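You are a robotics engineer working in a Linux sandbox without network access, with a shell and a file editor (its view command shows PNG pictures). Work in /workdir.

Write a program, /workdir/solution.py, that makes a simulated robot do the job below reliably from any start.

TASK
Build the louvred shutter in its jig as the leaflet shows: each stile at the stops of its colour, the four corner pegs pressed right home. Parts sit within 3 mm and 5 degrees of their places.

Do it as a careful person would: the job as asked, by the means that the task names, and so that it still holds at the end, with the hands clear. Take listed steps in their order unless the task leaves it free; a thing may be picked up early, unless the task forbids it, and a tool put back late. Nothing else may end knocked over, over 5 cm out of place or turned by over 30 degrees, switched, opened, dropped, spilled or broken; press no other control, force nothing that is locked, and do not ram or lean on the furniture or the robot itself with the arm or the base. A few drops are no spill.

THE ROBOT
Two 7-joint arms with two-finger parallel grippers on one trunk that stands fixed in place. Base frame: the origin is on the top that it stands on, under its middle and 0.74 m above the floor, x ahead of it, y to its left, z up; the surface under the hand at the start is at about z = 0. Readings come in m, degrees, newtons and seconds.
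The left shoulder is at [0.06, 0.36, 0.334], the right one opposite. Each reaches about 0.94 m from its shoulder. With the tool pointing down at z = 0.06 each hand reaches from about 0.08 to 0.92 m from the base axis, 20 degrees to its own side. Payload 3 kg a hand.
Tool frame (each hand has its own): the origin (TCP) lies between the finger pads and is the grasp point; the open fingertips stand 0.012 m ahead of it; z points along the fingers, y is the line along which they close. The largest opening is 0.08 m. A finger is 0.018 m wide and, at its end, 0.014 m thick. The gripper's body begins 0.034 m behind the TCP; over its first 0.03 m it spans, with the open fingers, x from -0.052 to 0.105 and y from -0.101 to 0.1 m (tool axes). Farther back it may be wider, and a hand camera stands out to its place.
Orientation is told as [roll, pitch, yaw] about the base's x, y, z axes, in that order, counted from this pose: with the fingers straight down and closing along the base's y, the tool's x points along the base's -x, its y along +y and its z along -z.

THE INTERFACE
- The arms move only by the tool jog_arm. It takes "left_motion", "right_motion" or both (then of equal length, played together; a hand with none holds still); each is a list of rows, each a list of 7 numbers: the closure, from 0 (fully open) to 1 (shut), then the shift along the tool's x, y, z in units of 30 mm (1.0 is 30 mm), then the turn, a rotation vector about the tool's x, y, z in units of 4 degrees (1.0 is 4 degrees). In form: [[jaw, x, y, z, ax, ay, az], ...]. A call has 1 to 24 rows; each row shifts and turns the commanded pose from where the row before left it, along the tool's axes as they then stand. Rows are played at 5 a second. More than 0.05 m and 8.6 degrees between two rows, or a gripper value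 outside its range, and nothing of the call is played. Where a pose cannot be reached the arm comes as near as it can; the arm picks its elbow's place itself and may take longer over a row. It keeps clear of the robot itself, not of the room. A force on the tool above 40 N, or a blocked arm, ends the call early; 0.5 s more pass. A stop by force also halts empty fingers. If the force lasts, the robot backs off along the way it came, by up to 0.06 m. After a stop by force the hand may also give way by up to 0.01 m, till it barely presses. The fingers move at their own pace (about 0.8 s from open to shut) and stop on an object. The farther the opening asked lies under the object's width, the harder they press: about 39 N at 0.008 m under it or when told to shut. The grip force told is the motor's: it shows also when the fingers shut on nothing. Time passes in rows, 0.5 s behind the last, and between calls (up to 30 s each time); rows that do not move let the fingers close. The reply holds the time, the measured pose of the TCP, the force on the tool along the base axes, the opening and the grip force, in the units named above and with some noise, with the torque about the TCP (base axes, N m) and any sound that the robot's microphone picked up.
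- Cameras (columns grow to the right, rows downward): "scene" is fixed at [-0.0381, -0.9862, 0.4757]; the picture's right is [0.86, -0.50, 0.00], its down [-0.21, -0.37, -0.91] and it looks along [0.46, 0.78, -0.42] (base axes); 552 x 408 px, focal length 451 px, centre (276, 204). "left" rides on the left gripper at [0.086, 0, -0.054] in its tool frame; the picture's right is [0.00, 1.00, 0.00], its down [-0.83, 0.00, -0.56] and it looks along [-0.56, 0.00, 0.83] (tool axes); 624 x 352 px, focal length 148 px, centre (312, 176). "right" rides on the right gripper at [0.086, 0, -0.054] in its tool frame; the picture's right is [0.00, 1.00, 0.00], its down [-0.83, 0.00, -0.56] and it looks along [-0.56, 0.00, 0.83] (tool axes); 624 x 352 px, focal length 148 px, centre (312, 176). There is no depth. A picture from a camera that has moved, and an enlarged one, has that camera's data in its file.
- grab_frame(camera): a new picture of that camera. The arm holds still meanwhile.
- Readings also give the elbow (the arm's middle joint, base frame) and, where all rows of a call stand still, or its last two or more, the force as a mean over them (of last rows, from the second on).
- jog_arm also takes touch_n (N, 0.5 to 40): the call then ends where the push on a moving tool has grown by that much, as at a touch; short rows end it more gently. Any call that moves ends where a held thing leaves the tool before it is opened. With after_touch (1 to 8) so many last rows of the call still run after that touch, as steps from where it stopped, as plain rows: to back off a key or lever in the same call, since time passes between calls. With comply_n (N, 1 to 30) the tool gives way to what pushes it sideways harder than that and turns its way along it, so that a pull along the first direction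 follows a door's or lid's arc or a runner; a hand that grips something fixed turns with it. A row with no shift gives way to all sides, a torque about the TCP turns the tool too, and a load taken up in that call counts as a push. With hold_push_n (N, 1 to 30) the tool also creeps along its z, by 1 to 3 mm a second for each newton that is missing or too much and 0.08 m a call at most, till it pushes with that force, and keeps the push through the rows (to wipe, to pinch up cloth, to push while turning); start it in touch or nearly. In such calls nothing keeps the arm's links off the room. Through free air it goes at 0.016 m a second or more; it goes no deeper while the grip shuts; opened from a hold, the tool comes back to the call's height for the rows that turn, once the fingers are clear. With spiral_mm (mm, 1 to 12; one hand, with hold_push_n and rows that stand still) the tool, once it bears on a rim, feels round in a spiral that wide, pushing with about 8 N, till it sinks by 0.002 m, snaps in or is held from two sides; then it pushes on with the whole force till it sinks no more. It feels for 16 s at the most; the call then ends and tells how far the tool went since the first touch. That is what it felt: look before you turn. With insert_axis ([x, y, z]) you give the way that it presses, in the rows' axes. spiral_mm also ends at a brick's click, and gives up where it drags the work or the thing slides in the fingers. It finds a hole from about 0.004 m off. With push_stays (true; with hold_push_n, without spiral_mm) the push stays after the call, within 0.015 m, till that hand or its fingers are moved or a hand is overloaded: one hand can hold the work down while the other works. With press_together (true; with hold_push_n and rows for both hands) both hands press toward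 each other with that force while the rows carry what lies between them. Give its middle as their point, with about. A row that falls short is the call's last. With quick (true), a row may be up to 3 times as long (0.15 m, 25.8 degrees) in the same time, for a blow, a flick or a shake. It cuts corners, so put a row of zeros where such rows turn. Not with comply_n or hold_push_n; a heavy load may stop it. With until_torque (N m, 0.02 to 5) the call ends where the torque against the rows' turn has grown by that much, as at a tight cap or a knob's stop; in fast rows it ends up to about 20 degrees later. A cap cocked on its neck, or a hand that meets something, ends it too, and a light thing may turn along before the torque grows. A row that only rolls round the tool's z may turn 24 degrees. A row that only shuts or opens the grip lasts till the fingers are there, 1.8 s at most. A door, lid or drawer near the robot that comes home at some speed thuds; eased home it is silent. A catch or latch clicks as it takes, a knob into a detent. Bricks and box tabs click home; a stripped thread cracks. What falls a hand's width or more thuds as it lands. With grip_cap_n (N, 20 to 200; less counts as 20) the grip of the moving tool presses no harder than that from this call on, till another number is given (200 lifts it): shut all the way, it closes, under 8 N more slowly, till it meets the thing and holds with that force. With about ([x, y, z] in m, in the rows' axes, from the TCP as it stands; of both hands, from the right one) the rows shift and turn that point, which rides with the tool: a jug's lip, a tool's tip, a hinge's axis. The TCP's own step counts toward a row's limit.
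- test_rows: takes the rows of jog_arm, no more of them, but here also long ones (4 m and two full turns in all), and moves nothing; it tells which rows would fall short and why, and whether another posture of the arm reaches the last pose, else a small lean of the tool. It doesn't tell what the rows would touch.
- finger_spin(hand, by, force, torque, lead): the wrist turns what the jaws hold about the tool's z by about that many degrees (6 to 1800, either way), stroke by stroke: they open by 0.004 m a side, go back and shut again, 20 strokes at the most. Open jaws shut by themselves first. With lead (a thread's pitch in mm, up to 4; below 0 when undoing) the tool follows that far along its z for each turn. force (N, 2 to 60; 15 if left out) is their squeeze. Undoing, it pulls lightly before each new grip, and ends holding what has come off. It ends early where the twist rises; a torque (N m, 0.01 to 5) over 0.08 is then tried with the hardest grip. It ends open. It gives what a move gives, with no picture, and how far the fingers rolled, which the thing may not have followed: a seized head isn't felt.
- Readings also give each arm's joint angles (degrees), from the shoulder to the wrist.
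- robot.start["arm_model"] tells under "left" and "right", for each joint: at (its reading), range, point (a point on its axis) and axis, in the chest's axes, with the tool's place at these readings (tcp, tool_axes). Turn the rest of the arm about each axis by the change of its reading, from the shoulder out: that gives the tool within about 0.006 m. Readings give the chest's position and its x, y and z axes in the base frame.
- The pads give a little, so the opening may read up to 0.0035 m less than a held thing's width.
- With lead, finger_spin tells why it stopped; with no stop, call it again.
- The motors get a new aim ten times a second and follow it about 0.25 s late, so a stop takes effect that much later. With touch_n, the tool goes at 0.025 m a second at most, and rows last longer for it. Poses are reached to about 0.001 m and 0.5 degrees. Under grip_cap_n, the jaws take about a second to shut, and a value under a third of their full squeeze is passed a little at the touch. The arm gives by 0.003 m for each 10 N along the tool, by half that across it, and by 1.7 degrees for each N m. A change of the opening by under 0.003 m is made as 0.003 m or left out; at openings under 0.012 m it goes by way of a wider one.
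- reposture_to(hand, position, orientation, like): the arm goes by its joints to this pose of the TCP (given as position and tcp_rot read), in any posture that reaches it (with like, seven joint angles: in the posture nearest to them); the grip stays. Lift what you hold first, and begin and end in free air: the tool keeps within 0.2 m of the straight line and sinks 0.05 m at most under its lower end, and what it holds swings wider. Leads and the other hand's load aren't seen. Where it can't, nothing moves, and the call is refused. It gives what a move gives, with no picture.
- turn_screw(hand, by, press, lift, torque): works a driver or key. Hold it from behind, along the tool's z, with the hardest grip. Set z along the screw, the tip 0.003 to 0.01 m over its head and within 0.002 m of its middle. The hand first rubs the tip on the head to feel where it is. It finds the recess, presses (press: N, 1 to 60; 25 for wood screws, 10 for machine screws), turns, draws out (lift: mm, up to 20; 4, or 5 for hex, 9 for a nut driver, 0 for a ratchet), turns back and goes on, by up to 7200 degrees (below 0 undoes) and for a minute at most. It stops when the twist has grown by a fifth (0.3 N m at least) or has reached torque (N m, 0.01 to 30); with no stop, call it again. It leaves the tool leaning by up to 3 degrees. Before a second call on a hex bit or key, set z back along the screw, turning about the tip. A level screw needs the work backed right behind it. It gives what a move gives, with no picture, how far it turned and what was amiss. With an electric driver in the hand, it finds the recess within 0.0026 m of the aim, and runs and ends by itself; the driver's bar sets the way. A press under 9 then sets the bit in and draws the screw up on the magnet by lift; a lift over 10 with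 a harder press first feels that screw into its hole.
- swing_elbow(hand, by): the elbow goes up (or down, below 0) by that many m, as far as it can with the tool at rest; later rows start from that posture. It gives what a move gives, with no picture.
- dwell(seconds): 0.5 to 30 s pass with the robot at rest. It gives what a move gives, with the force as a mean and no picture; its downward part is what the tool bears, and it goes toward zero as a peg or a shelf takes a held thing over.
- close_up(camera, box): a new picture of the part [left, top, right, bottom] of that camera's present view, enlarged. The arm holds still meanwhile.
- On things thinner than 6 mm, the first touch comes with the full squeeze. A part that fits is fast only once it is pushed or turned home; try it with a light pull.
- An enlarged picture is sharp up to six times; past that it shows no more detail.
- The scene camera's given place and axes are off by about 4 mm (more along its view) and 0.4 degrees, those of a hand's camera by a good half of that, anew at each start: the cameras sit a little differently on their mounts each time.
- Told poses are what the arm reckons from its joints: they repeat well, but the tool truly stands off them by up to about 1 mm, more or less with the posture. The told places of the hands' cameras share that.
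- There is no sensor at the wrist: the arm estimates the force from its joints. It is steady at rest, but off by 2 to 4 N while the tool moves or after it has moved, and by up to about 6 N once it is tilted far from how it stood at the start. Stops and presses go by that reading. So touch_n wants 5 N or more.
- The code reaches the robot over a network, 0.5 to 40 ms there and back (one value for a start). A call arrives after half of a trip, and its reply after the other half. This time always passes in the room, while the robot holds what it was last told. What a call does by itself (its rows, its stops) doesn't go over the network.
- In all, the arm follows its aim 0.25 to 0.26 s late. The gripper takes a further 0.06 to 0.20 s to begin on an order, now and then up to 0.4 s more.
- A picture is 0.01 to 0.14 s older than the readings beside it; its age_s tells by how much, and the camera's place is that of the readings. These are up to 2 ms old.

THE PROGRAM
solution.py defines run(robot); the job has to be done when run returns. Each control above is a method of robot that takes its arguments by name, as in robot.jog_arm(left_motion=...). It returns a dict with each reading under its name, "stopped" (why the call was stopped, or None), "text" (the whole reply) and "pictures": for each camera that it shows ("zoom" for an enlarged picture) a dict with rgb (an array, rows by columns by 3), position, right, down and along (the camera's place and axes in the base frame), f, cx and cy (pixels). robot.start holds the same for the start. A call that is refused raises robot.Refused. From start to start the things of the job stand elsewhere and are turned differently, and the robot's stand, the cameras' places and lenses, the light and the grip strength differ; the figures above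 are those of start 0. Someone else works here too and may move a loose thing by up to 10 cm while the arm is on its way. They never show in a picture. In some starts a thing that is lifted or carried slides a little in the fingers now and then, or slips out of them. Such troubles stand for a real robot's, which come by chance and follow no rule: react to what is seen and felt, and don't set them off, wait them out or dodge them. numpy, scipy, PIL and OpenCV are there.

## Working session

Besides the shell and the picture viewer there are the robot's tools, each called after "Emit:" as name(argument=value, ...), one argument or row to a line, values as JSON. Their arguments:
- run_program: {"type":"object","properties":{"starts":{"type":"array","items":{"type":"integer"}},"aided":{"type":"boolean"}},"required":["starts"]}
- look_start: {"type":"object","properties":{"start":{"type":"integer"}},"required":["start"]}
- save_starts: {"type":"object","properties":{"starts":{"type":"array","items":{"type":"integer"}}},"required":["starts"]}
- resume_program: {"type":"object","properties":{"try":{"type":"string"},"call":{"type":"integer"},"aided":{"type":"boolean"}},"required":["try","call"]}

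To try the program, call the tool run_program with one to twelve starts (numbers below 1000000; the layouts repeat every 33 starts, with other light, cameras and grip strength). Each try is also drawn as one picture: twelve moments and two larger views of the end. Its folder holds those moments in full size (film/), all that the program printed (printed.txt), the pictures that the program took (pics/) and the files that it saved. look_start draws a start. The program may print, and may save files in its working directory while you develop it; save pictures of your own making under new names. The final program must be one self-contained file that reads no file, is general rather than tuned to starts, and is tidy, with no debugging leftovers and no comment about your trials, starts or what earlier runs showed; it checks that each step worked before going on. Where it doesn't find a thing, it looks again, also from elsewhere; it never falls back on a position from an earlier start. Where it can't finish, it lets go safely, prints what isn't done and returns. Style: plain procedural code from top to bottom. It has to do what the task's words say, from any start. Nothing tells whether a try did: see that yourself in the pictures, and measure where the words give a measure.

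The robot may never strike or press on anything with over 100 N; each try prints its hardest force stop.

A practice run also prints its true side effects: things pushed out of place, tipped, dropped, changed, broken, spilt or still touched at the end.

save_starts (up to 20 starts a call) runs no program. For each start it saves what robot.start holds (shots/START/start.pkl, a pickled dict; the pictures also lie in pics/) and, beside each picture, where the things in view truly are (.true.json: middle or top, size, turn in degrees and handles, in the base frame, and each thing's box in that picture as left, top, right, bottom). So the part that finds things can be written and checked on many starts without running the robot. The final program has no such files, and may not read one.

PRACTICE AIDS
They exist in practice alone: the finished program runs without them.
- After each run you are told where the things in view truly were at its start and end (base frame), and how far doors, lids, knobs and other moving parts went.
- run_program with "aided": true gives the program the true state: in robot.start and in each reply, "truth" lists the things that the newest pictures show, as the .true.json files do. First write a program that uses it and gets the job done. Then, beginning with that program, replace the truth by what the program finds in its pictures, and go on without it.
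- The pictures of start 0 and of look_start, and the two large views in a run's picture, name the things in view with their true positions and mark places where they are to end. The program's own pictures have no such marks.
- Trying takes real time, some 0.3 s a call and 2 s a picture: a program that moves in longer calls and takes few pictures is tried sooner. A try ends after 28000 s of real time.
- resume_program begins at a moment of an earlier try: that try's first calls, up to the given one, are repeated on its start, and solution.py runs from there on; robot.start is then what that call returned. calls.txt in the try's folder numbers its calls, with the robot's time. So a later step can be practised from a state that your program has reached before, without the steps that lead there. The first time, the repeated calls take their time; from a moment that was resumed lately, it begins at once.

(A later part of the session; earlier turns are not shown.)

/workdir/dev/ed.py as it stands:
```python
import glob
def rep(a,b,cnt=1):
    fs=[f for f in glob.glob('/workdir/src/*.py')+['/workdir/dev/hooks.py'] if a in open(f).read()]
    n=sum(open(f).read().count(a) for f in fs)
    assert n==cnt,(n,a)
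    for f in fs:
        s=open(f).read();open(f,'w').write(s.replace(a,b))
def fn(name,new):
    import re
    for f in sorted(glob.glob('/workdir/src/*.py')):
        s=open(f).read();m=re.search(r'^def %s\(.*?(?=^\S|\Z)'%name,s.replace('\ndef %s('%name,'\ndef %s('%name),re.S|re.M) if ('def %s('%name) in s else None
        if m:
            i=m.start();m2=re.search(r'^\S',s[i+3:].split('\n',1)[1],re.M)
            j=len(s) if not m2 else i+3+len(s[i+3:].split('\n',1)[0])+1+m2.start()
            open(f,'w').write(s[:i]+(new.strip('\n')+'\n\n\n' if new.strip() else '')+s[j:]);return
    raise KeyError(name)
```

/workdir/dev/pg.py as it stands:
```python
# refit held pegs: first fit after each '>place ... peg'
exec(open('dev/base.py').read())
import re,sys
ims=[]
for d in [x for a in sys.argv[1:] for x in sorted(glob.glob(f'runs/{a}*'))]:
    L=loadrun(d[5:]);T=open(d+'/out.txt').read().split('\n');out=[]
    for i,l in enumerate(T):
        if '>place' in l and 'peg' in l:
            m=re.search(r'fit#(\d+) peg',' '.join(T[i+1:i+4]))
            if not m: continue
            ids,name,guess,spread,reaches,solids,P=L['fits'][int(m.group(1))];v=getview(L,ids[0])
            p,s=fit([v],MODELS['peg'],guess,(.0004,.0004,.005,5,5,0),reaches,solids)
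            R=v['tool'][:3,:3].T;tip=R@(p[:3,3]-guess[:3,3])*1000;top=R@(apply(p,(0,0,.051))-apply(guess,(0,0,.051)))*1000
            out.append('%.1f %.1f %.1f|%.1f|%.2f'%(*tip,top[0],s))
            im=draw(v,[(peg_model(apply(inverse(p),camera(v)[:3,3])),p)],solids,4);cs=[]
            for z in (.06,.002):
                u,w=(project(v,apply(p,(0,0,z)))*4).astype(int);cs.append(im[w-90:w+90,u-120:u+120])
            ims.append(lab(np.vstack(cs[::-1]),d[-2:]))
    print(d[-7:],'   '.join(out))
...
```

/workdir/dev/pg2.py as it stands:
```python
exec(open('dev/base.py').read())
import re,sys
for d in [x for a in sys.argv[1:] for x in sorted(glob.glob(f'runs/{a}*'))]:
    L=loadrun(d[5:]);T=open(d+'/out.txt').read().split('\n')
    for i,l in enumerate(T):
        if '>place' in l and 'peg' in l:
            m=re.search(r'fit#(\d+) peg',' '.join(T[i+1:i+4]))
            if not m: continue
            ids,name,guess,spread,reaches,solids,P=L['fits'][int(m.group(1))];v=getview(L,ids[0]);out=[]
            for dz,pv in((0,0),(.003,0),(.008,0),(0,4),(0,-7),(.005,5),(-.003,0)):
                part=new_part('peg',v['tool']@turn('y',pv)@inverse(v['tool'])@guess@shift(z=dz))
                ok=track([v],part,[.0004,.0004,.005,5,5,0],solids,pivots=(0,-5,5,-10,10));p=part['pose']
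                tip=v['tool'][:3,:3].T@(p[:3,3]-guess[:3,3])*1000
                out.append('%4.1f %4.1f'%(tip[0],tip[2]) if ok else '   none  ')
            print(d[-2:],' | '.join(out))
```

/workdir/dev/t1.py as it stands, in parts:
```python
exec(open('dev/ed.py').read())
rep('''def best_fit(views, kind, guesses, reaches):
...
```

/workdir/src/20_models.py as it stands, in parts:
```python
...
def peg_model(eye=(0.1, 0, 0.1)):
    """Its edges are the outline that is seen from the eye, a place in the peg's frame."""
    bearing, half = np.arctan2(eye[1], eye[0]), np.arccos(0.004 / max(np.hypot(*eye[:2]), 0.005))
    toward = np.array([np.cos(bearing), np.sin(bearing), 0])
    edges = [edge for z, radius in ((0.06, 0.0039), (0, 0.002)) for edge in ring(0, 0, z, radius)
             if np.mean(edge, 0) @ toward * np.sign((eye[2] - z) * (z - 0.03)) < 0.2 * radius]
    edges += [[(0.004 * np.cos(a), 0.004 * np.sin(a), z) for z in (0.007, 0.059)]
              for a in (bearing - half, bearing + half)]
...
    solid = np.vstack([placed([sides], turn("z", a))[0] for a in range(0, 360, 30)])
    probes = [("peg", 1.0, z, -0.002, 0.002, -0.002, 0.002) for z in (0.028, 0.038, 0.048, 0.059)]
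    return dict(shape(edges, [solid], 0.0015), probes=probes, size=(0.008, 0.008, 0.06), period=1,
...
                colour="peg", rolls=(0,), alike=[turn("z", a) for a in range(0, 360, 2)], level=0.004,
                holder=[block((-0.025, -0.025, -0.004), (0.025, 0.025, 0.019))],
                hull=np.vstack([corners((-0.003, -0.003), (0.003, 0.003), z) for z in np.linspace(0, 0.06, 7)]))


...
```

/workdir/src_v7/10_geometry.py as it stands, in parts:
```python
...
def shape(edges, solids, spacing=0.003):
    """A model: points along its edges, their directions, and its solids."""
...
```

```bash
cd /workdir && python3 - <<'EOF'
exec(open('dev/ed.py').read())
rep('''((0.06, 0.0039), (0, 0.002)) for edge''','''((0.0598, 0.0036), (0, 0.002)) for edge''')
rep('''(z - 0.03)) < 0.2 * radius]''','''(z - 0.03)) < -0.6 * radius]''')
rep('''    return dict(shape(edges, [solid], 0.0015), probes=probes, size=(0.008, 0.008, 0.06), period=1,
''','''    model = shape(edges, [solid], 0.0015)
    return dict(model, numbers=np.zeros_like(model["numbers"]), probes=probes, size=(0.008, 0.008, 0.06), period=1,
''')
EOF
python3 dev/pg.py 034;python3 dev/pg2.py 034_start4[069] 034_start5[67]
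```

```text
start35 -1.7 0.1 1.4|-0.0|1.00   -1.2 0.4 0.1|-0.1|1.00   -2.1 -0.0 0.7|-0.0|1.00   -1.1 0.1 0.7|-0.4|1.00
start40 -1.6 0.1 1.2|-0.0|1.00   -1.3 0.0 0.3|-0.2|1.00   -0.7 -0.3 -0.6|0.0|1.00   -1.5 0.0 0.8|-0.5|1.00
start43 -2.2 0.2 1.0|-0.0|1.00   0.3 0.4 1.9|-0.8|1.00   -1.8 -0.1 1.1|-0.0|0.97   -1.6 0.1 0.3|-0.4|1.00
start46 -1.8 0.1 1.9|-0.0|1.00   -1.6 -0.2 1.4|-0.4|1.00   -1.5 0.0 1.5|-0.0|0.97   -1.3 -0.2 1.4|-0.7|1.00
start48 -2.4 -1.0 2.4|-0.1|0.98   -2.0 -0.6 1.4|-0.4|1.00   -2.8 -0.5 2.2|-0.1|0.98   -1.9 -0.7 1.5|-0.9|0.98
start49 -2.9 0.3 2.3|-0.1|0.94   -1.8 0.2 1.7|-0.5|0.98   -2.5 0.1 1.9|-0.0|0.97   -2.4 0.4 1.5|-0.7|1.00
start54 -2.7 0.3 2.9|-0.1|1.00   -1.7 -0.0 1.7|-0.4|0.97   -2.7 0.4 2.2|-0.1|1.00   -2.6 0.3 1.9|-1.1|1.00
start55 -2.6 -0.4 1.9|-0.0|1.00   -1.1 -0.1 1.2|-0.3|0.97   -1.3 0.4 1.3|-0.0|1.00   -0.7 -0.3 0.7|-0.4|1.00
start56 -2.8 0.0 2.0|-0.1|1.00   3.4 0.5 -1.0|0.6|0.92   -2.0 -0.1 1.1|-0.4|1.00   4.2 0.6 2.5|0.0|0.97   -2.9 -0.1 3.2|0.6|0.95   -1.9 0.2 0.9|-0.6|1.00
start57 -1.3 -0.1 0.7|-0.0|1.00   -1.3 0.1 0.6|-0.2|1.00   -1.7 0.2 0.9|-0.0|1.00   -1.6 -0.0 1.9|-0.9|1.00
start58 -2.1 0.5 1.4|-0.1|0.98   -1.1 1.0 -0.4|-0.0|0.96   -2.0 0.4 1.2|-0.0|0.96   -1.6 0.4 0.7|-0.5|1.00
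start59 -2.1 0.0 1.7|-0.0|1.00   -1.1 -0.3 0.3|-0.1|1.00   -1.0 -0.1 1.2|-0.0|1.00   -2.0 -0.1 2.0|-1.0|1.00
40 -1.6  1.2 | -1.0  0.4 | -1.2 -8.1 | -0.8  0.2 | -2.5  2.3 |  0.5 -1.5 | -2.1  1.9
40 -1.3  0.3 | -0.5 -0.6 |  1.2 -2.5 |  1.7  3.5 | -2.8 -1.4 |  1.5 -2.8 | -2.1  1.3
40 -0.7 -0.6 |  0.8 -3.1 |  2.2 -2.7 | -0.1 -0.9 | -1.1 -1.6 |  2.6 -0.5 | -2.3  2.0
40 -1.5  0.8 | -0.6 -0.2 |  1.3 -2.0 | -0.7  2.3 | -1.9 -1.2 |  2.6 -1.2 | -2.9  4.6
46 -1.8  1.9 | -1.3  1.2 | -1.3 -7.0 | -1.0  0.9 | -4.0 -3.6 |  0.5 -1.0 | -2.4  2.7
46 -1.6  1.4 | -0.6  0.3 |  1.0 -1.5 |  1.3  3.5 | -3.3 -3.3 |  1.5 -2.0 | -2.3  2.3
46 -1.5  1.5 | -0.9  0.7 | -0.8 -5.9 |  0.1  2.6 | -3.5 -1.8 |  0.9 -1.6 | -2.1  2.2
46 -1.3  1.4 | -0.3  0.4 |  1.9 -1.8 | -0.5  2.1 | -1.8 -1.6 |  3.4 -2.0 | -2.6  4.3
49 -2.9  2.3 | -2.3  1.5 | -1.1  0.1 | -2.5 -1.3 | -4.0  3.6 | -0.3 -0.9 | -3.5  3.0
49 -1.8  1.7 | -1.0  0.7 |  0.9 -1.4 |  2.1  3.4 | -3.7 -1.7 |  1.4 -1.9 | -2.7  2.6
49 -2.5  1.9 | -1.9  1.2 | -0.8 -0.2 |  1.2  7.1 | -3.7  3.3 | -0.0 -1.2 | -0.4  9.2
49 -2.4  1.5 | -1.1  0.2 |  2.5 -3.6 | -3.9  3.1 | -3.8 -1.5 |  5.9 -3.6 | -2.8  5.6
56 -2.8  2.0 | -2.1  1.2 | -0.8 -0.3 | -1.7  0.8 | -4.1  3.6 | -0.1 -1.1 | -3.5  2.9
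56  3.4 -1.0 |  4.3 -2.0 |  5.6 -3.4 |  4.1 -0.7 |  2.9 -0.5 |  5.5 -3.2 |  2.5  0.0
56 -2.0  1.1 | -1.2  0.3 |  0.2 -1.3 |  0.9  4.4 | -3.6 -2.0 |  0.6 -1.7 | -2.8  2.0
56  4.2  2.5 |  2.3 -3.4 |  2.3 -8.6 |  4.9  1.7 |  0.2 -1.4 |  5.8  0.5 |  3.7  3.2
56 -2.9  3.2 | -3.4  0.5 | -2.7 -0.6 | -1.9  1.8 | -4.9  2.7 | -1.9 -1.7 | -3.3  3.8
56 -1.9  0.9 | -0.7 -0.3 |  2.6 -3.6 |  1.9  0.5 | -2.9 -1.5 |  5.7 -3.4 | -3.0  5.4
57 -1.3  0.7 | -0.7 -0.1 |  0.3 -1.4 |  2.1  4.5 | -2.5  2.1 |  0.8 -2.0 | -2.0  1.5
57 -1.3  0.6 | -0.4 -0.4 |  0.9 -1.8 |  0.7  3.5 | -2.5 -1.2 |  1.3 -2.3 | -1.5  6.1
57 -1.7  0.9 | -1.1  0.1 | -0.2 -1.1 |  2.7  5.3 | -2.7  2.1 |  0.4 -1.8 | -2.0  4.0
57 -1.6  1.9 | -0.4 -0.4 |  1.4 -2.2 |  1.0  4.1 | -1.7 -2.7 |  1.3 -1.4 | -2.6  2.9
```

```bash
cd /workdir && diff -r src src_v7; cat dev/pg.py; cat dev/pg2.py
```

```text
diff -r src/20_models.py src_v7/20_models.py
6c6
< # which it stands in its holder; hinge, the height about which a fit tilts it.
---
> # which it stands in its holder.
98,99c98,99
<     edges = [edge for z, radius in ((0.0598, 0.0036), (0, 0.002)) for edge in ring(0, 0, z, radius)
<              if np.mean(edge, 0) @ toward * np.sign((eye[2] - z) * (z - 0.03)) < -0.6 * radius]
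---
>     edges = [edge for z, radius in ((0.06, 0.0039), (0, 0.002)) for edge in ring(0, 0, z, radius)
>              if np.mean(edge, 0) @ toward * np.sign(eye[2] - z) < 0.2 * radius]
102c102
<     sides = np.array([(1, 0, 0, 0.0037), (0.928, 0, -0.371, 0.0016), (0, 0, 1, 0.06), (0, 0, -1, 0)])
---
>     sides = np.array([(1, 0, 0, 0.0037), (0.949, 0, -0.316, 0.0018), (0, 0, 1, 0.06), (0, 0, -1, 0)])
105,107c105,106
<     model = shape(edges, [solid], 0.0015)
<     return dict(model, numbers=np.zeros_like(model["numbers"]), probes=probes, size=(0.008, 0.008, 0.06), period=1,
<                 turns=[turn("z", a) for a in range(0, 360, 30)], outline=peg_model, hinge=0.051,
---
>     return dict(shape(edges, [solid], 0.0015), probes=probes, size=(0.008, 0.008, 0.06), period=1,
>                 turns=[turn("z", a) for a in range(0, 360, 30)], outline=peg_model,
diff -r src/30_vision.py src_v7/30_vision.py
123,127c123
<     x, matches, hinge = np.zeros(6), [], model.get("hinge", 0.0)
< 
<     def pose(x):
<         return guess @ shift(z=hinge) @ twist(x) @ shift(z=-hinge)
< 
---
>     x, matches = np.zeros(6), []
129c125
<         matches = [match_edges(view, model, pose(x), list(solids), reach) for view in views]
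---
>         matches = [match_edges(view, model, guess @ twist(x), list(solids), reach) for view in views]
131,132c127,128
<         x = adjust(matches, lambda x, view: inverse(camera(view)) @ pose(x), x, spread, reach)
<     return pose(x), support(matches, pose(x))
---
>         x = adjust(matches, lambda x, view: inverse(camera(view)) @ guess @ twist(x), x, spread, reach)
>     return guess @ twist(x), support(matches, guess @ twist(x))
diff -r src/70_job.py src_v7/70_job.py
19,20d18
<     axis = np.argmax(MODELS[part["kind"]]["size"])
<     step = np.eye(3)[axis] * min(1.5 * searches[0][0], spread[axis])
24c22
<         guess = tool @ turn("y", pivot) @ inverse(tool) @ part["pose"] @ shift(*along * step)
---
>         guess = tool @ turn("y", pivot) @ inverse(tool) @ part["pose"] @ shift(along * 1.5 * searches[0][0])
102c100
<         spread = [0.0004 if part["lie"] is UPRIGHT else 0.004] * 2 + [0.005, 5, 5, 0]
---
>         spread = (0.004, 0.004, 0.005, 5, 5, 0)
# refit held pegs: first fit after each '>place ... peg'
exec(open('dev/base.py').read())
import re,sys
ims=[]
for d in [x for a in sys.argv[1:] for x in sorted(glob.glob(f'runs/{a}*'))]:
    L=loadrun(d[5:]);T=open(d+'/out.txt').read().split('\n');out=[]
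    for i,l in enumerate(T):
        if '>place' in l and 'peg' in l:
            m=re.search(r'fit#(\d+) peg',' '.join(T[i+1:i+4]))
            if not m: continue
            ids,name,guess,spread,reaches,solids,P=L['fits'][int(m.group(1))];v=getview(L,ids[0])
            p,s=fit([v],MODELS['peg'],guess,(.0004,.0004,.005,5,5,0),reaches,solids)
            R=v['tool'][:3,:3].T;tip=R@(p[:3,3]-guess[:3,3])*1000;top=R@(apply(p,(0,0,.051))-apply(guess,(0,0,.051)))*1000
            out.append('%.1f %.1f %.1f|%.1f|%.2f'%(*tip,top[0],s))
            im=draw(v,[(peg_model(apply(inverse(p),camera(v)[:3,3])),p)],solids,4);cs=[]
            for z in (.06,.002):
                u,w=(project(v,apply(p,(0,0,z)))*4).astype(int);cs.append(im[w-90:w+90,u-120:u+120])
            ims.append(lab(np.vstack(cs[::-1]),d[-2:]))
    print(d[-7:],'   '.join(out))
tile(ims[:8],'v/a.png',4,1)
exec(open('dev/base.py').read())
import re,sys
for d in [x for a in sys.argv[1:] for x in sorted(glob.glob(f'runs/{a}*'))]:
    L=loadrun(d[5:]);T=open(d+'/out.txt').read().split('\n')
    for i,l in enumerate(T):
        if '>place' in l and 'peg' in l:
            m=re.search(r'fit#(\d+) peg',' '.join(T[i+1:i+4]))
            if not m: continue
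            ids,name,guess,spread,reaches,solids,P=L['fits'][int(m.group(1))];v=getview(L,ids[0]);out=[]
            for dz,pv in((0,0),(.003,0),(.008,0),(0,4),(0,-7),(.005,5),(-.003,0)):
                part=new_part('peg',v['tool']@turn('y',pv)@inverse(v['tool'])@guess@shift(z=dz))
                ok=track([v],part,[.0004,.0004,.005,5,5,0],solids,pivots=(0,-5,5,-10,10));p=part['pose']
                tip=v['tool'][:3,:3].T@(p[:3,3]-guess[:3,3])*1000
                out.append('%4.1f %4.1f'%(tip[0],tip[2]) if ok else '   none  ')
            print(d[-2:],' | '.join(out))
```

```bash
cd /workdir && sed -n 85,115p src/20_models.py; cat src/30_vision.py | sed -n 1,140p
```

```text
def slat_face_model(eye=(0, 0.1, 0)):
    """A slat as it is seen from the eye, a place beside and above it in its frame."""
    near = np.sign(eye[1]) * 0.003
    edges = [((-0.085, y, z), (0.085, y, z)) for y, z in ((near, 0.0004), (near, 0.0287), (-0.8 * near, 0.03))]
    edges += [((x, near, 0.002), (x, near, 0.028)) for x in (-0.0872, 0.0872)]
    return dict(shape(edges, [], 0.002), outline=slat_face_model)


def peg_model(eye=(0.1, 0, 0.1)):
    """Its edges are the outline that is seen from the eye, a place in the peg's frame."""
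    bearing, half = np.arctan2(eye[1], eye[0]), np.arccos(0.004 / max(np.hypot(*eye[:2]), 0.005))
    toward = np.array([np.cos(bearing), np.sin(bearing), 0])
    edges = [edge for z, radius in ((0.0598, 0.0036), (0, 0.002)) for edge in ring(0, 0, z, radius)
             if np.mean(edge, 0) @ toward * np.sign((eye[2] - z) * (z - 0.03)) < -0.6 * radius]
    edges += [[(0.004 * np.cos(a), 0.004 * np.sin(a), z) for z in (0.007, 0.059)]
              for a in (bearing - half, bearing + half)]
    sides = np.array([(1, 0, 0, 0.0037), (0.928, 0, -0.371, 0.0016), (0, 0, 1, 0.06), (0, 0, -1, 0)])
    solid = np.vstack([placed([sides], turn("z", a))[0] for a in range(0, 360, 30)])
    probes = [("peg", 1.0, z, -0.002, 0.002, -0.002, 0.002) for z in (0.028, 0.038, 0.048, 0.059)]
    model = shape(edges, [solid], 0.0015)
    return dict(model, numbers=np.zeros_like(model["numbers"]), probes=probes, size=(0.008, 0.008, 0.06), period=1,
                turns=[turn("z", a) for a in range(0, 360, 30)], outline=peg_model, hinge=0.051,
                colour="peg", rolls=(0,), alike=[turn("z", a) for a in range(0, 360, 2)], level=0.004,
                holder=[block((-0.025, -0.025, -0.004), (0.025, 0.025, 0.019))],
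                hull=np.vstack([corners((-0.003, -0.003), (0.003, 0.003), z) for z in np.linspace(0, 0.06, 7)]))


def jig_model():
    """Its x leads from the red stops to the blue ones."""
    low, high = (-0.1346, -0.1896, 0), (0.1346, 0.1896, PLATE)
# ---------------------------------------------------------------- fitting models to pictures

def camera(view):
    return view["told"] @ MOUNT[view["hand"]]


def pixels(view, points):
    """Array coordinates of points that are given in the camera's frame."""
    return points[..., :2] / np.maximum(points[..., 2:], 1e-4) * view["f"] + view["centre"]


def project(view, points):
    return pixels(view, apply(inverse(camera(view)), points))


def sample(image, spots):
    spots = spots.astype(np.float32)
    return cv2.remap(image, spots[..., 0], spots[..., 1], cv2.INTER_LINEAR, borderMode=cv2.BORDER_REPLICATE)


def gripper_solids(opening, margin):
    solids = [block((-0.034, -0.105, -0.12), (0.034, 0.105, -0.036 + margin))]
    for pose in (np.eye(4), turn("z", 180)):
        inner, wide = opening / 2 - 0.0005, 0.0095 + margin
        solids += placed([block((-wide, inner, -0.011), (wide, opening / 2 + 0.015 + margin, 0.0115 + margin)),
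                          block((-wide - 0.002, inner + 0.006, -0.05),
                                (wide + 0.002, opening / 2 + 0.028 + margin, -0.008))], pose)
    return solids


def in_sight(view, points, solids, border=4):
    """Which of these points of the base frame the picture shows."""
    eye = camera(view)
    local = apply(inverse(eye), points)
    spots = pixels(view, local)
    size = np.array(view["image"].shape[1::-1])
    shown = (local[:, 2] > 0.02) & (spots > border).all(1) & (spots < size - 1 - border).all(1)
    own = placed(gripper_solids(view["opening"], 0.002), view["tool"])
    shown[shown] = ~hidden(points[shown], eye[:3, 3], list(solids) + own)
    return shown


def match_edges(view, model, pose, solids, reach):
    """For each visible edge point of the model, the colour steps near it in the picture (reach in m)."""
    if "outline" in model:
        model = model["outline"](apply(inverse(pose), camera(view)[:3, 3]))
    shown = np.flatnonzero(in_sight(view, apply(pose, model["points"]), placed(model["solids"], pose) + solids))
    if len(shown) < 3:
        return None
    relative = inverse(camera(view)) @ pose
    local = apply(relative, model["points"][shown])
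    spots = pixels(view, local)
    scale = view["f"] / local[:, 2]
    along = pixels(view, local + 1e-4 * model["directions"][shown] @ relative[:3, :3].T) - spots
    length = np.linalg.norm(along, axis=1)
    along /= length[:, None] + 1e-12
    across = along[:, ::-1] * [1, -1]

    offsets = spots[None] - spots[:, None]
    crowded = ((np.abs((offsets * across[:, None]).sum(2)) < 3.0)
               & (np.abs((offsets * along[:, None]).sum(2)) < 18 * length[:, None])
               & (np.abs(along @ along.T) > 0.97)
               & (model["numbers"][shown][None] != model["numbers"][shown][:, None])).any(1)
    span = np.clip(reach * scale, 2.5, 45)
    steps = np.arange(-np.ceil(span.max()) - 2, np.ceil(span.max()) + 3)
    line = spots[:, None] + steps[None, :, None] * across[:, None]
    profile = sum(sample(view["image"], line + k * along[:, None]) for k in (-1.2, 0, 1.2)) / 3
    slope = np.linalg.norm(profile[:, 2:] - profile[:, :-2], axis=2)
    before, here, after = slope[:, :-2], slope[:, 1:-1], slope[:, 2:]
    where = steps[2:-2] + 0.5 * (before - after) / np.minimum(before - 2 * here + after, -1e-6)
    strength = np.where((here > before) & (here >= after) & (np.abs(where) < span[:, None]), here, 0)
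    best = np.argsort(-strength, axis=1)[:, :3]
    strength, where = np.take_along_axis(strength, best, 1), np.take_along_axis(where, best, 1)
    found = (strength > EDGE_STEP) & (strength > 0.25 * strength[:, :1])
    targets = np.where(found, (spots * across).sum(1)[:, None] + where, 1e4)
    weight = np.clip(strength / 25, 0.2, 1) * np.where(crowded, 0.1, 1.0)[:, None]
    weight *= np.clip(length / (0.6e-4 * scale), 0.1, 1)[:, None]
    lengthwise = pixels(view, local + 1e-4 * relative[:3, np.argmax(model.get("size", 0))]) - spots
    crosswise = np.abs((lengthwise * across).sum(1)) > 0.4 * np.linalg.norm(lengthwise, axis=1)
    return dict(view=view, points=model["points"][shown], across=across, targets=targets, weight=weight,
                scale=scale, crosswise=crosswise)


def misfit(match, relative):
    """Signed pixel distances from the projected edge points to their candidate steps."""
    spots = pixels(match["view"], apply(relative, match["points"]))
    return (spots * match["across"]).sum(1)[:, None] - match["targets"]


def adjust(matches, relative, x, spread, width):
    """Robust least squares over x; relative(x, view) is the model's pose in that camera's frame."""
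    for narrowing in (1.0, 0.7, 0.5, 0.4):
        normal = np.diag(1 / spread ** 2)
        pull = -x / spread ** 2
        for match in matches:
            errors = misfit(match, relative(x, match["view"]))
            soft = np.maximum(narrowing * width * match["scale"], 0.7)[:, None]
            weights = match["weight"] / (1 + (errors / soft) ** 2) ** 2
            choice = weights.argmax(1)[:, None]
            error = np.take_along_axis(errors, choice, 1)[:, 0]
            weight = np.take_along_axis(weights, choice, 1)[:, 0] / EDGE_NOISE ** 2
            slopes = np.array([misfit(match, relative(x + 1e-5 * unit, match["view"]))[:, 0] - errors[:, 0]
                               for unit in np.eye(len(x))]) / 1e-5
            normal += (slopes * weight) @ slopes.T
            pull -= slopes @ (weight * error)
        x = x + np.linalg.solve(normal, pull)
    return x


def support(matches, pose):
    """The share of the visible edges that lie on a step of colour: lengthwise or crosswise, whichever is less."""
    if not matches:
        return 0.0
    hits = np.concatenate([np.abs(misfit(m, inverse(camera(m["view"])) @ pose)).min(1)
                           < np.maximum(1.2, 0.0003 * m["scale"]) for m in matches])
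    crosswise = np.concatenate([m["crosswise"] for m in matches])
    return min([hits[group].mean() for group in (crosswise, ~crosswise) if group.sum() >= 8], default=0.0)


def fit(views, model, guess, spread, reaches, solids=()):
    """The model's pose near the guess, and its support. The spread (m, degrees) is in the model's axes."""
    spread = np.maximum(np.r_[spread[:3], np.radians(spread[3:])], 1e-6)
    x, matches, hinge = np.zeros(6), [], model.get("hinge", 0.0)

    def pose(x):
        return guess @ shift(z=hinge) @ twist(x) @ shift(z=-hinge)

    for reach in reaches:
        matches = [match_edges(view, model, pose(x), list(solids), reach) for view in views]
        matches = [match for match in matches if match]
        x = adjust(matches, lambda x, view: inverse(camera(view)) @ pose(x), x, spread, reach)
    return pose(x), support(matches, pose(x))


def ramp(values, low, high):
    return np.clip((values - low) / (high - low), 0, 1)


def colour_map(view, colour):
    """Per pixel: +1 where it has the colour, -1 where not, and 0 where the gripper is in the way."""
```

```bash
cd /workdir && cat src/70_job.py
```

```text
# ---------------------------------------------------------------- the job

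def pictures_of(robot, hand, part):
    """Pictures of the part and a margin round it: of each half by itself, if it is long."""
    hull = np.vstack([MODELS[part["kind"]]["hull"] + (x, 0, 0) for x in (-0.014, 0.014)])
    if part["kind"] == "peg":
        return [picture(robot, hand, apply(part["pose"], np.vstack([hull, hull[:, (1, 0, 2)]])), 5)]
    middle = apply(inverse(part["pose"]), tool_pose(hand)[:3, 3])[0].clip(-0.06, 0.06)
    return [picture(robot, hand, apply(part["pose"], hull[side * (hull[:, 0] - middle) > 0.015])) for side in (-1, 1)]


def track(views, part, spread, solids, pivots=(0,), slides=(0, -1, 1, -2, 2)):
    """Fit the part anew, also pivoted in the pads or further along its length. Tells whether it was recognised."""
    model, tool, best = model_of(part), views[0]["tool"], (None, 0.0)
    reaches = (0.005, 0.003, 0.0015, 0.0007)
    searches = [reaches, (0.02, 0.014, 0.009) + reaches]
    if part["kind"] in ("slat", "peg"):
        searches = [(0.0025, 0.0015, 0.0007, 0.0005)]
    axis = np.argmax(MODELS[part["kind"]]["size"])
    step = np.eye(3)[axis] * min(1.5 * searches[0][0], spread[axis])
    for pivot, along, reaches in itertools.product(pivots, slides, searches):
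        if best[1] > (0.6 if pivot else 0.7):
            break
        guess = tool @ turn("y", pivot) @ inverse(tool) @ part["pose"] @ shift(*along * step)
        pose, backing = fit(views, model, guess, spread, reaches, solids)
        if backing > best[1] + 0.04:
            best = pose, backing
    if best[1] > 0.45:
        part["pose"] = best[0]
    return best[1] > 0.45


def grasp(robot, hand, goal, up, flat):
    """Lower the open fingers to the goal, for a flat thing till they touch, and shut them. Tells whether they hold."""
    if move(robot, hand, shift(*up * 0.021) @ goal, 0.005, touch_n=12):
        return False
    settle(robot, hand, shift(*up * 0.021) @ goal, 2)
    if flat:
        move(robot, hand, shift(*up * -0.003) @ goal, 0.0015, touch_n=6)
    else:
        move(robot, hand, goal, 0.005, touch_n=12)
    if apart(tool_pose(hand), goal)[0] < 0.004:
        set_jaws(robot, hand, 0.0)
    return holds(hand)


def pick(robot, hand, part, grip):
    """Take the part from where it lies, or from the other hand, and lift it. Tells whether the hand holds it."""
    SPAN[hand] = span(part, grip)
    pose, up = between_pads(part)
    above = shift(*up * max(0.035, 0.07 - (pose @ grip)[2, 3])) @ pose @ grip
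    if not approach(robot, hand, above, SPAN[hand] + 0.012):
        BLOCKED.append(pose @ grip)
        return False
    thin = part["kind"] in ("slat", "peg")
    spread = (0.005, 0.005, 0.0002, 3, 3, 2) if thin and not part["fallen"] else (0.01, 0.01, 0.0005, 0.2, 0.2, 3)
    views = pictures_of(robot, hand, part)
    if not track(views, part, turned_spread(spread, part["lie"]), screens(part)) and not part["fallen"]:
        return False
    pose, up = between_pads(part)
    if not grasp(robot, hand, pose @ grip, up, thin and part["lie"] is not UPRIGHT):
        BLOCKED.extend(pose @ grip @ turn("z", angle) for angle in (0, 180))
        return False
    giver, part["hand"], part["held"] = part["hand"], hand, inverse(tool_pose(hand)) @ pose
    part["held"][1, 3] -= (part["held"] @ middle_of(part["kind"]))[1, 3]
    if giver:
        let_go(robot, giver)
    move(robot, hand, shift(*up * (0.05 if part["fallen"] else 0.05 - pose[2, 3])) @ AIM[hand], 0.008)
    part["pose"] = tool_pose(hand) @ part["held"]
    make_room(robot, hand)
    return holds(hand)


def turned_spread(spread, axes):
    """A spread that is given along other axes, which stand so in the model's frame."""
    return (np.reshape(spread, (2, 3)) @ np.abs(axes[:3, :3].T)).ravel()


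def sight_from_side(robot, hand, part):
    """See with the other hand's camera whether a held slat has sunk or tipped, which hardly shows from above."""
    other, middle, holder = OTHER[hand], part["pose"] @ middle_of("slat"), giver_solids(part)
    poses = [pose for distance in (0.36, 0.44)
             for pose in viewpoints(other, middle[:3, 3], distance, [90 * SIDE[hand]], (-24, -12, 0))
             if clearance(apply(pose, hand_points(WIDE)), holder) > 0.06]
    if not holds(hand) or not poses or travel(robot, other, poses[0]):
        return
    view = picture(robot, other, apply(middle, [(-0.22, 0, 0), (0.22, 0, 0)]))
    view["told"] = JIG[hand] @ inverse(JIG[other]) @ view["told"]
    fits = [fit([view], MODELS["slat face"], tool_pose(hand) @ turn("y", pivot) @ part["held"] @ shift(x, 0, z),
                (0.005, 0, 0.005, 0, 5, 0), (0.004, 0.0025, 0.0015, 0.0007), surroundings(part) + holder[:-1])
            for pivot in (0, -4, 4, -8, 8, -13, 13) for x in (0, -0.005, 0.005) for z in (0, -0.005)]
    pose, backing = max(fits, key=lambda item: item[1])
    if backing > 0.55 and np.abs(apply(pose, MODELS["slat"]["hull"]) - hull_of(part)).max() > 0.002:
        part["pose"] = pose


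def sight_load(robot, hand, part):
    """Measure how the part sits in the fingers; gives the pictures, or None."""
    part["pose"] = tool_pose(hand) @ part["held"]
    spread, guesses = turned_spread((0.01, 0.001, 0.005, 0.5, 5, 0.5), part["lie"]), dict(pivots=(0, -5, 5, -10, 10))
    if part["kind"] == "peg":
        spread = [0.0004 if part["lie"] is UPRIGHT else 0.004] * 2 + [0.005, 5, 5, 0]
    elif model_of(part) is MODELS["slat"]:
        sight_from_side(robot, hand, part)
        spread, guesses = (0.01, 0.001, 0.0002, 0.5, 0.1, 0.5), dict(slides=(0,))
    views = pictures_of(robot, hand, part)
    if not holds(hand) or not track(views, part, spread, surroundings(part), **guesses):
        return None
    part["held"] = inverse(tool_pose(hand)) @ part["pose"]
    return views


def true_seat(hand, kind, seat, views):
    """The seat in the base frame: for a slat or a peg, as the pictures show its grooves or its hole."""
    seat = JIG[hand] @ seat
    if kind not in HOSTS:
        outward = (seat[:3, 3] - JIG[hand][:3, 3]) * (1, 1, 0)
        return shift(*(outward / np.linalg.norm(outward) * 0.0003)) @ seat
    marks = []
    for host in PARTS:
        if host["seat"] is not None and host["kind"] in HOSTS[kind]:
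            model, nominal = MODELS[host["kind"]], JIG[hand] @ SEATS[host["seat"]][1]
            along, across, _ = apply(inverse(nominal), seat[:3, 3])
            if abs(across) < 0.15:
                pose, backing = fit(views, model, nominal, (0.001, 0.001, 0.0005, 0.1, 0.05, 0.1),
                                    (0.0015, 0.001, 0.0005), surroundings(host))
                mark = (along, 0, model["size"][2])
                marks.append([apply(nominal, mark), apply(pose if backing > 0.4 else nominal, mark)])
    before, after = np.array(marks).transpose(1, 0, 2)
    spin = np.cross(before[-1] - before[0], after[-1] - after[0]) / 0.194 ** 2
    return nudged(seat, np.r_[(after - before).mean(0), spin])


def feel_round(robot, hand, part, pressed):
    """Rub the lightly pressed part to all sides. Gives the sideways shift that frees it from what it met."""
    def feel(*places):
        play(robot, hand, [pressed @ shift(*place) @ inverse(part["held"]) for place in places for _ in range(2)])
        return (inverse(pressed) @ tool_pose(hand) @ part["held"])[:3, 3]

    free = np.zeros(3)
    for axis, stroke in enumerate(0.002 * np.eye(3)[:2]):
        high, low = feel(free + stroke, free - stroke, free + stroke)[axis], feel(free - stroke)[axis]
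        free[axis] = np.median([0, low + 0.0005, high - 0.0005]) if high - low > 0.001 else (low + high) / 2
    feel(free)
    return shift(*free)


def lower(robot, hand, part, goal, depth, enough):
    """Feed the part along the goal's z, feeling round where it catches. Tells whether it came within enough.

    A slat gets only one further push, since it soon tips in the fingers.
    """
    shorts = [1.0, 1.0]
    for again in range(2 if part["kind"] == "slat" else 4):
        if again:
            goal = goal @ feel_round(robot, hand, part, goal @ shift(z=shorts[-1] - 0.0015))
        move(robot, hand, goal @ shift(z=depth) @ inverse(part["held"]), 0.003, touch_n=8)
        shorts.append((inverse(goal) @ tool_pose(hand) @ part["held"])[2, 3])
        if shorts[-1] < enough or shorts[-1] > shorts[-3] - 0.001 or not holds(hand):
            break
    return shorts[-1] < enough and holds(hand)


def touch_off(robot, hand, start, direction):
    """Edge the tool from the start in this direction till it moves no further. Gives how far it came."""
    came = [-1.0]
    for asked in np.arange(INSET + 0.0012, 0.0068, 0.0007):
        play(robot, hand, [shift(*direction * asked) @ start] * 3)
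        came.append((tool_pose(hand)[:3, 3] - start[:3, 3]) @ direction)
        if came[-1] < min(came[-2] + 0.0003, asked - 0.0014):
            break
    return came[-1]


def dip_in(robot, hand, part, goal, outward):
    """Bring a stile or rail between the stops by feel. Gives the goal as felt.

    One end dips in, a little inward of the seat, and feels for its stop. The part is levelled there and then feels
    for the stops at its side, which set it square and guide it down.
    """
    length, run_in = MODELS[part["kind"]]["size"][0], FEEDS[part["kind"]][0]
    dip = run_in - 0.0015 - length * np.sin(np.radians(DIP_TILT))
    low = dip if part["kind"] == "rail" else 0.009

    def tool(end, along, height, tilt):
        heel = shift(end * length / 2, 0, 0.056 - run_in)
        return (shift(*-outward * INSET) @ shift(z=height) @ goal @ shift(end * (along - INSET))
                @ heel @ turn("y", end * tilt) @ inverse(part["held"] @ heel))

    end = 1 if reachable(hand, tool(1, 0, dip, DIP_TILT)) else -1
    settle(robot, hand, tool(end, 0, run_in, DIP_TILT), 1)
    if move(robot, hand, tool(end, 0, dip, DIP_TILT), 0.003, touch_n=8):
        return goal
    stop = touch_off(robot, hand, AIM[hand], end * goal[:3, 0])
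    move(robot, hand, tool(end, stop + 0.0002, dip, 0), 0.002, touch_n=8)
    settle(robot, hand, tool(end, stop - PLAY, dip, 0), 2)
    felt = goal @ shift(end * (stop - PLAY - INSET))
    if not move(robot, hand, tool(end, stop - PLAY, low, 0), 0.003, touch_n=8):
        stop = touch_off(robot, hand, AIM[hand], outward)
        felt = nudged(felt, np.r_[outward * (stop - INSET + 0.0004), 0, 0, difference(AIM[hand], tool_pose(hand))[5]])
        move(robot, hand, shift(z=low) @ felt @ inverse(part["held"]))
    return felt


def place(robot, hand, part, seat, way):
    """Carry the held part to its seat and feed it in. Tells whether it got there."""
    kind = part["kind"]
    run_in, depth, enough = FEEDS[kind]
    goal = entry(kind, JIG[hand] @ seat) @ way
    hover = shift(z=run_in + (0.015 if kind in HOSTS else 0.035))
    if travel(robot, hand, goal @ hover @ inverse(part["held"]), part):
        return False
    for _ in range(5):
        views = sight_load(robot, hand, part)
        if not views and holds(hand) and not travel(robot, hand, shift(*AIM[hand][:2, 0] * -0.025) @ AIM[hand], part):
            views = sight_load(robot, hand, part)
        if not views:
            return False
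        goal = entry(kind, true_seat(hand, kind, seat, views)) @ way
        outward = JIG[hand][:3, :2] @ np.sign(seat[:2, 3])
        if "stile" in kind or kind == "rail":
            goal = dip_in(robot, hand, part, goal, outward)
        else:
            settle(robot, hand, goal @ shift(z=run_in) @ inverse(part["held"]))
        if lower(robot, hand, part, goal, depth, enough):
            if "stile" in kind:
                move(robot, hand, shift(*outward * 0.0006) @ AIM[hand])
            let_go(robot, hand)
            return True
        move(robot, hand, goal @ hover @ inverse(part["held"]), 0.004)
    return False


def let_go(robot, hand):
    if not JAWS[hand]:
        set_jaws(robot, hand, min(WIDE, max(0.013, NOW[hand + "_opening"] + 0.007)))
    move(robot, hand, AIM[hand] @ shift(z=-0.04), 0.008)


def put_down(robot, hand, part, homes=()):
    """Set the held part down in one of these poses if it is free, else where there is most room."""
    def merit(pose, bonus):
        room = clearance(apply(pose, points), surroundings(part))
        return all(reachable(hand, shift(z=rise) @ pose @ grip) for rise in (0, 0.08)), room + bonus * (room > 0.002)

    model, grip = MODELS[part["kind"]], inverse(part["held"])
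    points = np.vstack([model["hull"], apply(grip, hand_points(NOW[hand + "_opening"] + 0.007))])
    ahead, _, down = part["held"][:3, np.argmax(model["size"])]
    level = pointing((0, 0, 0), 0, np.sign(ahead) * np.degrees(np.arcsin(np.clip(down, -0.5, 0.5)))) @ part["held"]
    level[:3, 3] -= (level @ middle_of(part["kind"]))[:3, 3]
    spots = [(shift(x, y * SIDE[hand], 0.02) @ level, 0) for x in (0.48, 0.58) for y in (0.28, 0.42)]
    spot, _ = max(spots + [(home, 1) for home in homes], key=lambda option: merit(*option))
    make_room(robot, hand)
    unwind(robot, hand, part)
    if not travel(robot, hand, shift(z=0.08) @ spot @ grip, part):
        settle(robot, hand, AIM[hand], 2)
    if NOW[hand + "_opening"] > 0.002:
        move(robot, hand, shift(z=0.012 - AIM[hand][2, 3]) @ AIM[hand], 0.003, touch_n=8)


def press_peg(robot, hand, seat):
    """Press the peg with the shut fingers, firmly and straight. Tells whether it sank to its full depth."""
    top = apply(JIG[hand] @ seat, (0, 0, 0.06))
    poses = [pointing(top, polar(hand, shift(*top))[1], pitch) @ shift(z=-0.012) for pitch in (0, 6, 12)]
    home = next((pose for pose in poses if reachable(hand, shift(z=0.04) @ pose)), poses[-1])
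    if not approach(robot, hand, shift(z=0.04) @ home, 0.0):
        return False
    settle(robot, hand, shift(z=0.025) @ home, 1)
    idle = np.array(NOW[hand + "_force"])
    if move(robot, hand, shift(z=-0.005) @ home, 0.002, touch_n=8):
        for _ in range(16):
            push = NOW[hand + "_force"] - idle
            height = tool_pose(hand)[2, 3] - home[2, 3]
            if push[2] > (27 if height < 0.0015 else 34) or height < -0.003:
                break
            step = np.r_[0.00007 * push[:2], -np.clip((31 - push[2]) * 0.0003, 0.001, 0.003)]
            if play(robot, hand, [shift(*(step * share)) @ AIM[hand] for share in (0.5, 1, 1, 1)]):
                break
    height = tool_pose(hand)[2, 3] - home[2, 3]
    move(robot, hand, shift(z=0.04) @ home, 0.008)
    return -0.003 < height < 0.0018


def sits(robot, hand, part, seat):
    """Look at the part in the jig and tell whether it is in its seat."""
    kind, nominal = part["kind"], JIG[hand] @ seat
    middle = (0, 0, MODELS[kind]["size"][2] / 2)
    model, spread = ("louvre", (0, 0, 0.005, 0, 3, 0)) if kind == "slat" else (kind, (0.003, 0.003, 0.005, 2, 2, 2))
    JAWS[hand] = WIDE
    for yaw, pitch in ((0, 34), (50, 22), (-30, 22), (90, 34)):
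        part["pose"] = nominal
        if look_from(robot, hand, apply(nominal, middle), 0.2, -yaw * SIDE[hand], pitch):
            views = pictures_of(robot, hand, part)
            goal = true_seat(hand, kind, seat, views)
            pose, backing = fit(views, MODELS[model], goal, spread, (0.003, 0.0015, 0.0007), surroundings(part))
            distance, angle = apart(pose @ shift(*middle), goal @ shift(*middle))
            if backing > 0.5 and distance < 0.0028 and angle < 2.5:
                return True
    return False


def slide(robot, part, seat):
    """Draw a part that no hand can take to a freer place, with the shut fingertips pressed onto it."""
    way, solids = sliding_way(part, seat) or [], surroundings(part) + RACKS
    length, _, height = np.abs(MODELS[part["kind"]]["size"] @ part["lie"][:3, :3])
    best, offsets = (None, None, []), length * np.array([0, -0.3, 0.3, -0.42, 0.42])
    for pitch, offset, yaw, hand in itertools.product((0, 15, 30, 40), offsets, range(0, 360, 30), SIDE):
        touch = pointing((offset, 0, height / 2 + 0.005 * np.sin(np.radians(pitch))), yaw, pitch) @ shift(z=-0.012)
        poses = list(itertools.takewhile(
            lambda pose: reachable(hand, pose) and reachable(hand, shift(z=0.06) @ pose)
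            and clearance(apply(pose, hand_points(0)), solids) > 0.003, (pose @ touch for pose in way)))
        best = max(best, (hand, touch, poses), key=lambda option: len(option[2]))
    hand, touch, poses = best
    if len(poses) < 2 or not approach(robot, hand, shift(z=0.06) @ poses[0], 0.0):
        return False
    settle(robot, hand, AIM[hand], 2)
    if move(robot, hand, shift(z=-0.006) @ poses[0], 0.003, touch_n=6):
        push = shift(z=AIM[hand][2, 3] - poses[0][2, 3] - 0.0035)
        play(robot, hand, [push @ pose for pose in poses[:1] * 2 + poses + poses[-1:] * 2], touch_n=25)
        part["pose"] = tool_pose(hand) @ inverse(way[0] @ touch) @ part["pose"]
    move(robot, hand, shift(z=0.06) @ AIM[hand], 0.008)
    part["fallen"] = True
    search(robot, part)
    return True


def fish_out(robot, part):
    """Pinch a part that lies awkwardly in any way that fits, and lay it down where there is room."""
    choice = choose_pinch(part)
    if not choice:
        return False
    hand, tool, up, opening = choice
    BLOCKED.append(tool)
    if approach(robot, hand, shift(*up * 0.07) @ tool, opening):
        grasp(robot, hand, tool, up, True)
        stuck = move(robot, hand, shift(*up * 0.08) @ tool, 0.005, touch_n=15)
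        if not stuck and not JAWS[hand] and NOW[hand + "_opening"] > 0.002:
            part["held"] = inverse(tool) @ part["pose"]
            put_down(robot, hand, part)
            part["pose"] = tool_pose(hand) @ part["held"]
        let_go(robot, hand)
        search(robot, part)
    return True


def set_free(robot, part, seat):
    """Try to move a part that can't be taken as it lies. Tells whether there was a way to try."""
    if part["fallen"] and fish_out(robot, part):
        return True
    return part["kind"] != "peg" and not racked(part) and slide(robot, part, seat)


def bring(robot, part, seat, choice):
    """Take the part to its seat, from hand to hand if it isn't upright. After a mishap both hands let go."""
    hand, grip, way = choice
    held = pick(robot, hand, part, grip)
    by_top = part["lie"] is UPRIGHT
    while held and not by_top:
        held = not travel(robot, hand, way @ grip, part) and sight_load(robot, hand, part)
        part.update(held_out(part, hand, tool_pose(hand) @ part["held"], tool_pose(hand)))
        choice = held and choose_grip(part, seat)
        hand, grip, way = choice or (hand, grip, way)
        held = choice and pick(robot, hand, part, grip)
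        by_top = held and part["lie"] is UPRIGHT
    if held and place(robot, hand, part, seat, way):
        part.update(hand=None, fallen=True, pose=JIG[hand] @ seat)
        return hand
    if hand != part["hand"]:
        let_go(robot, hand)
    if part["hand"]:
        hand = part["hand"]
        if holds(hand):
            put_down(robot, hand, part, [pose for kind, pose in HOMES if kind == part["kind"] and by_top])
        part.update(hand=None, fallen=True, pose=tool_pose(hand) @ part["held"])
        let_go(robot, hand)
    return None


def finish(robot, hand, part, seat):
    """Press a peg home, or look at any other part. Tells whether it is in its seat."""
    if part["kind"] == "peg":
        return any(press_peg(robot, hand, seat) for _ in range(3))
    return sits(robot, hand, part, seat)


def install(robot, number):
    """Bring a part to this seat, beginning anew after each mishap. Tells whether it sits there."""
    kind, seat = SEATS[number]
    BLOCKED.clear()
    for _ in range(16):
        loose = sorted((part for part in PARTS if part["kind"] == kind and part["seat"] is None),
                       key=lambda part: (not part["fallen"], apart(part["pose"], JIG["left"])[0]))
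        choices = ((part, choose_grip(part, seat)) for part in loose)
        part, choice = next((pair for pair in choices if pair[1]), (None, None))
        if part is None:
            if not any(set_free(robot, part, seat) for part in loose):
                if not (BLOCKED or comb(robot, kind)):
                    return False
                BLOCKED.clear()
            continue
        lost = missing(kind)
        hand = bring(robot, part, seat, choice)
        if hand and finish(robot, hand, part, seat):
            part["seat"] = number
            return True
        search(robot, part)
        if hand and missing(kind) > lost and not comb(robot, kind):
            return False
    return False


def run(robot):
    wake(robot)
    trouble, done = find_everything(robot), 0
    while not trouble and done < len(SEATS):
        if install(robot, done):
            done += 1
        else:
            trouble = f"a {SEATS[done][0]} couldn't be brought into its seat"
    for hand in SIDE:
        park(robot, hand)
    if trouble:
        print(f"Not done: {trouble}. Still to go in:", ", ".join(kind for kind, _ in SEATS[done:]))
    else:
        print("The shutter is built.")
```

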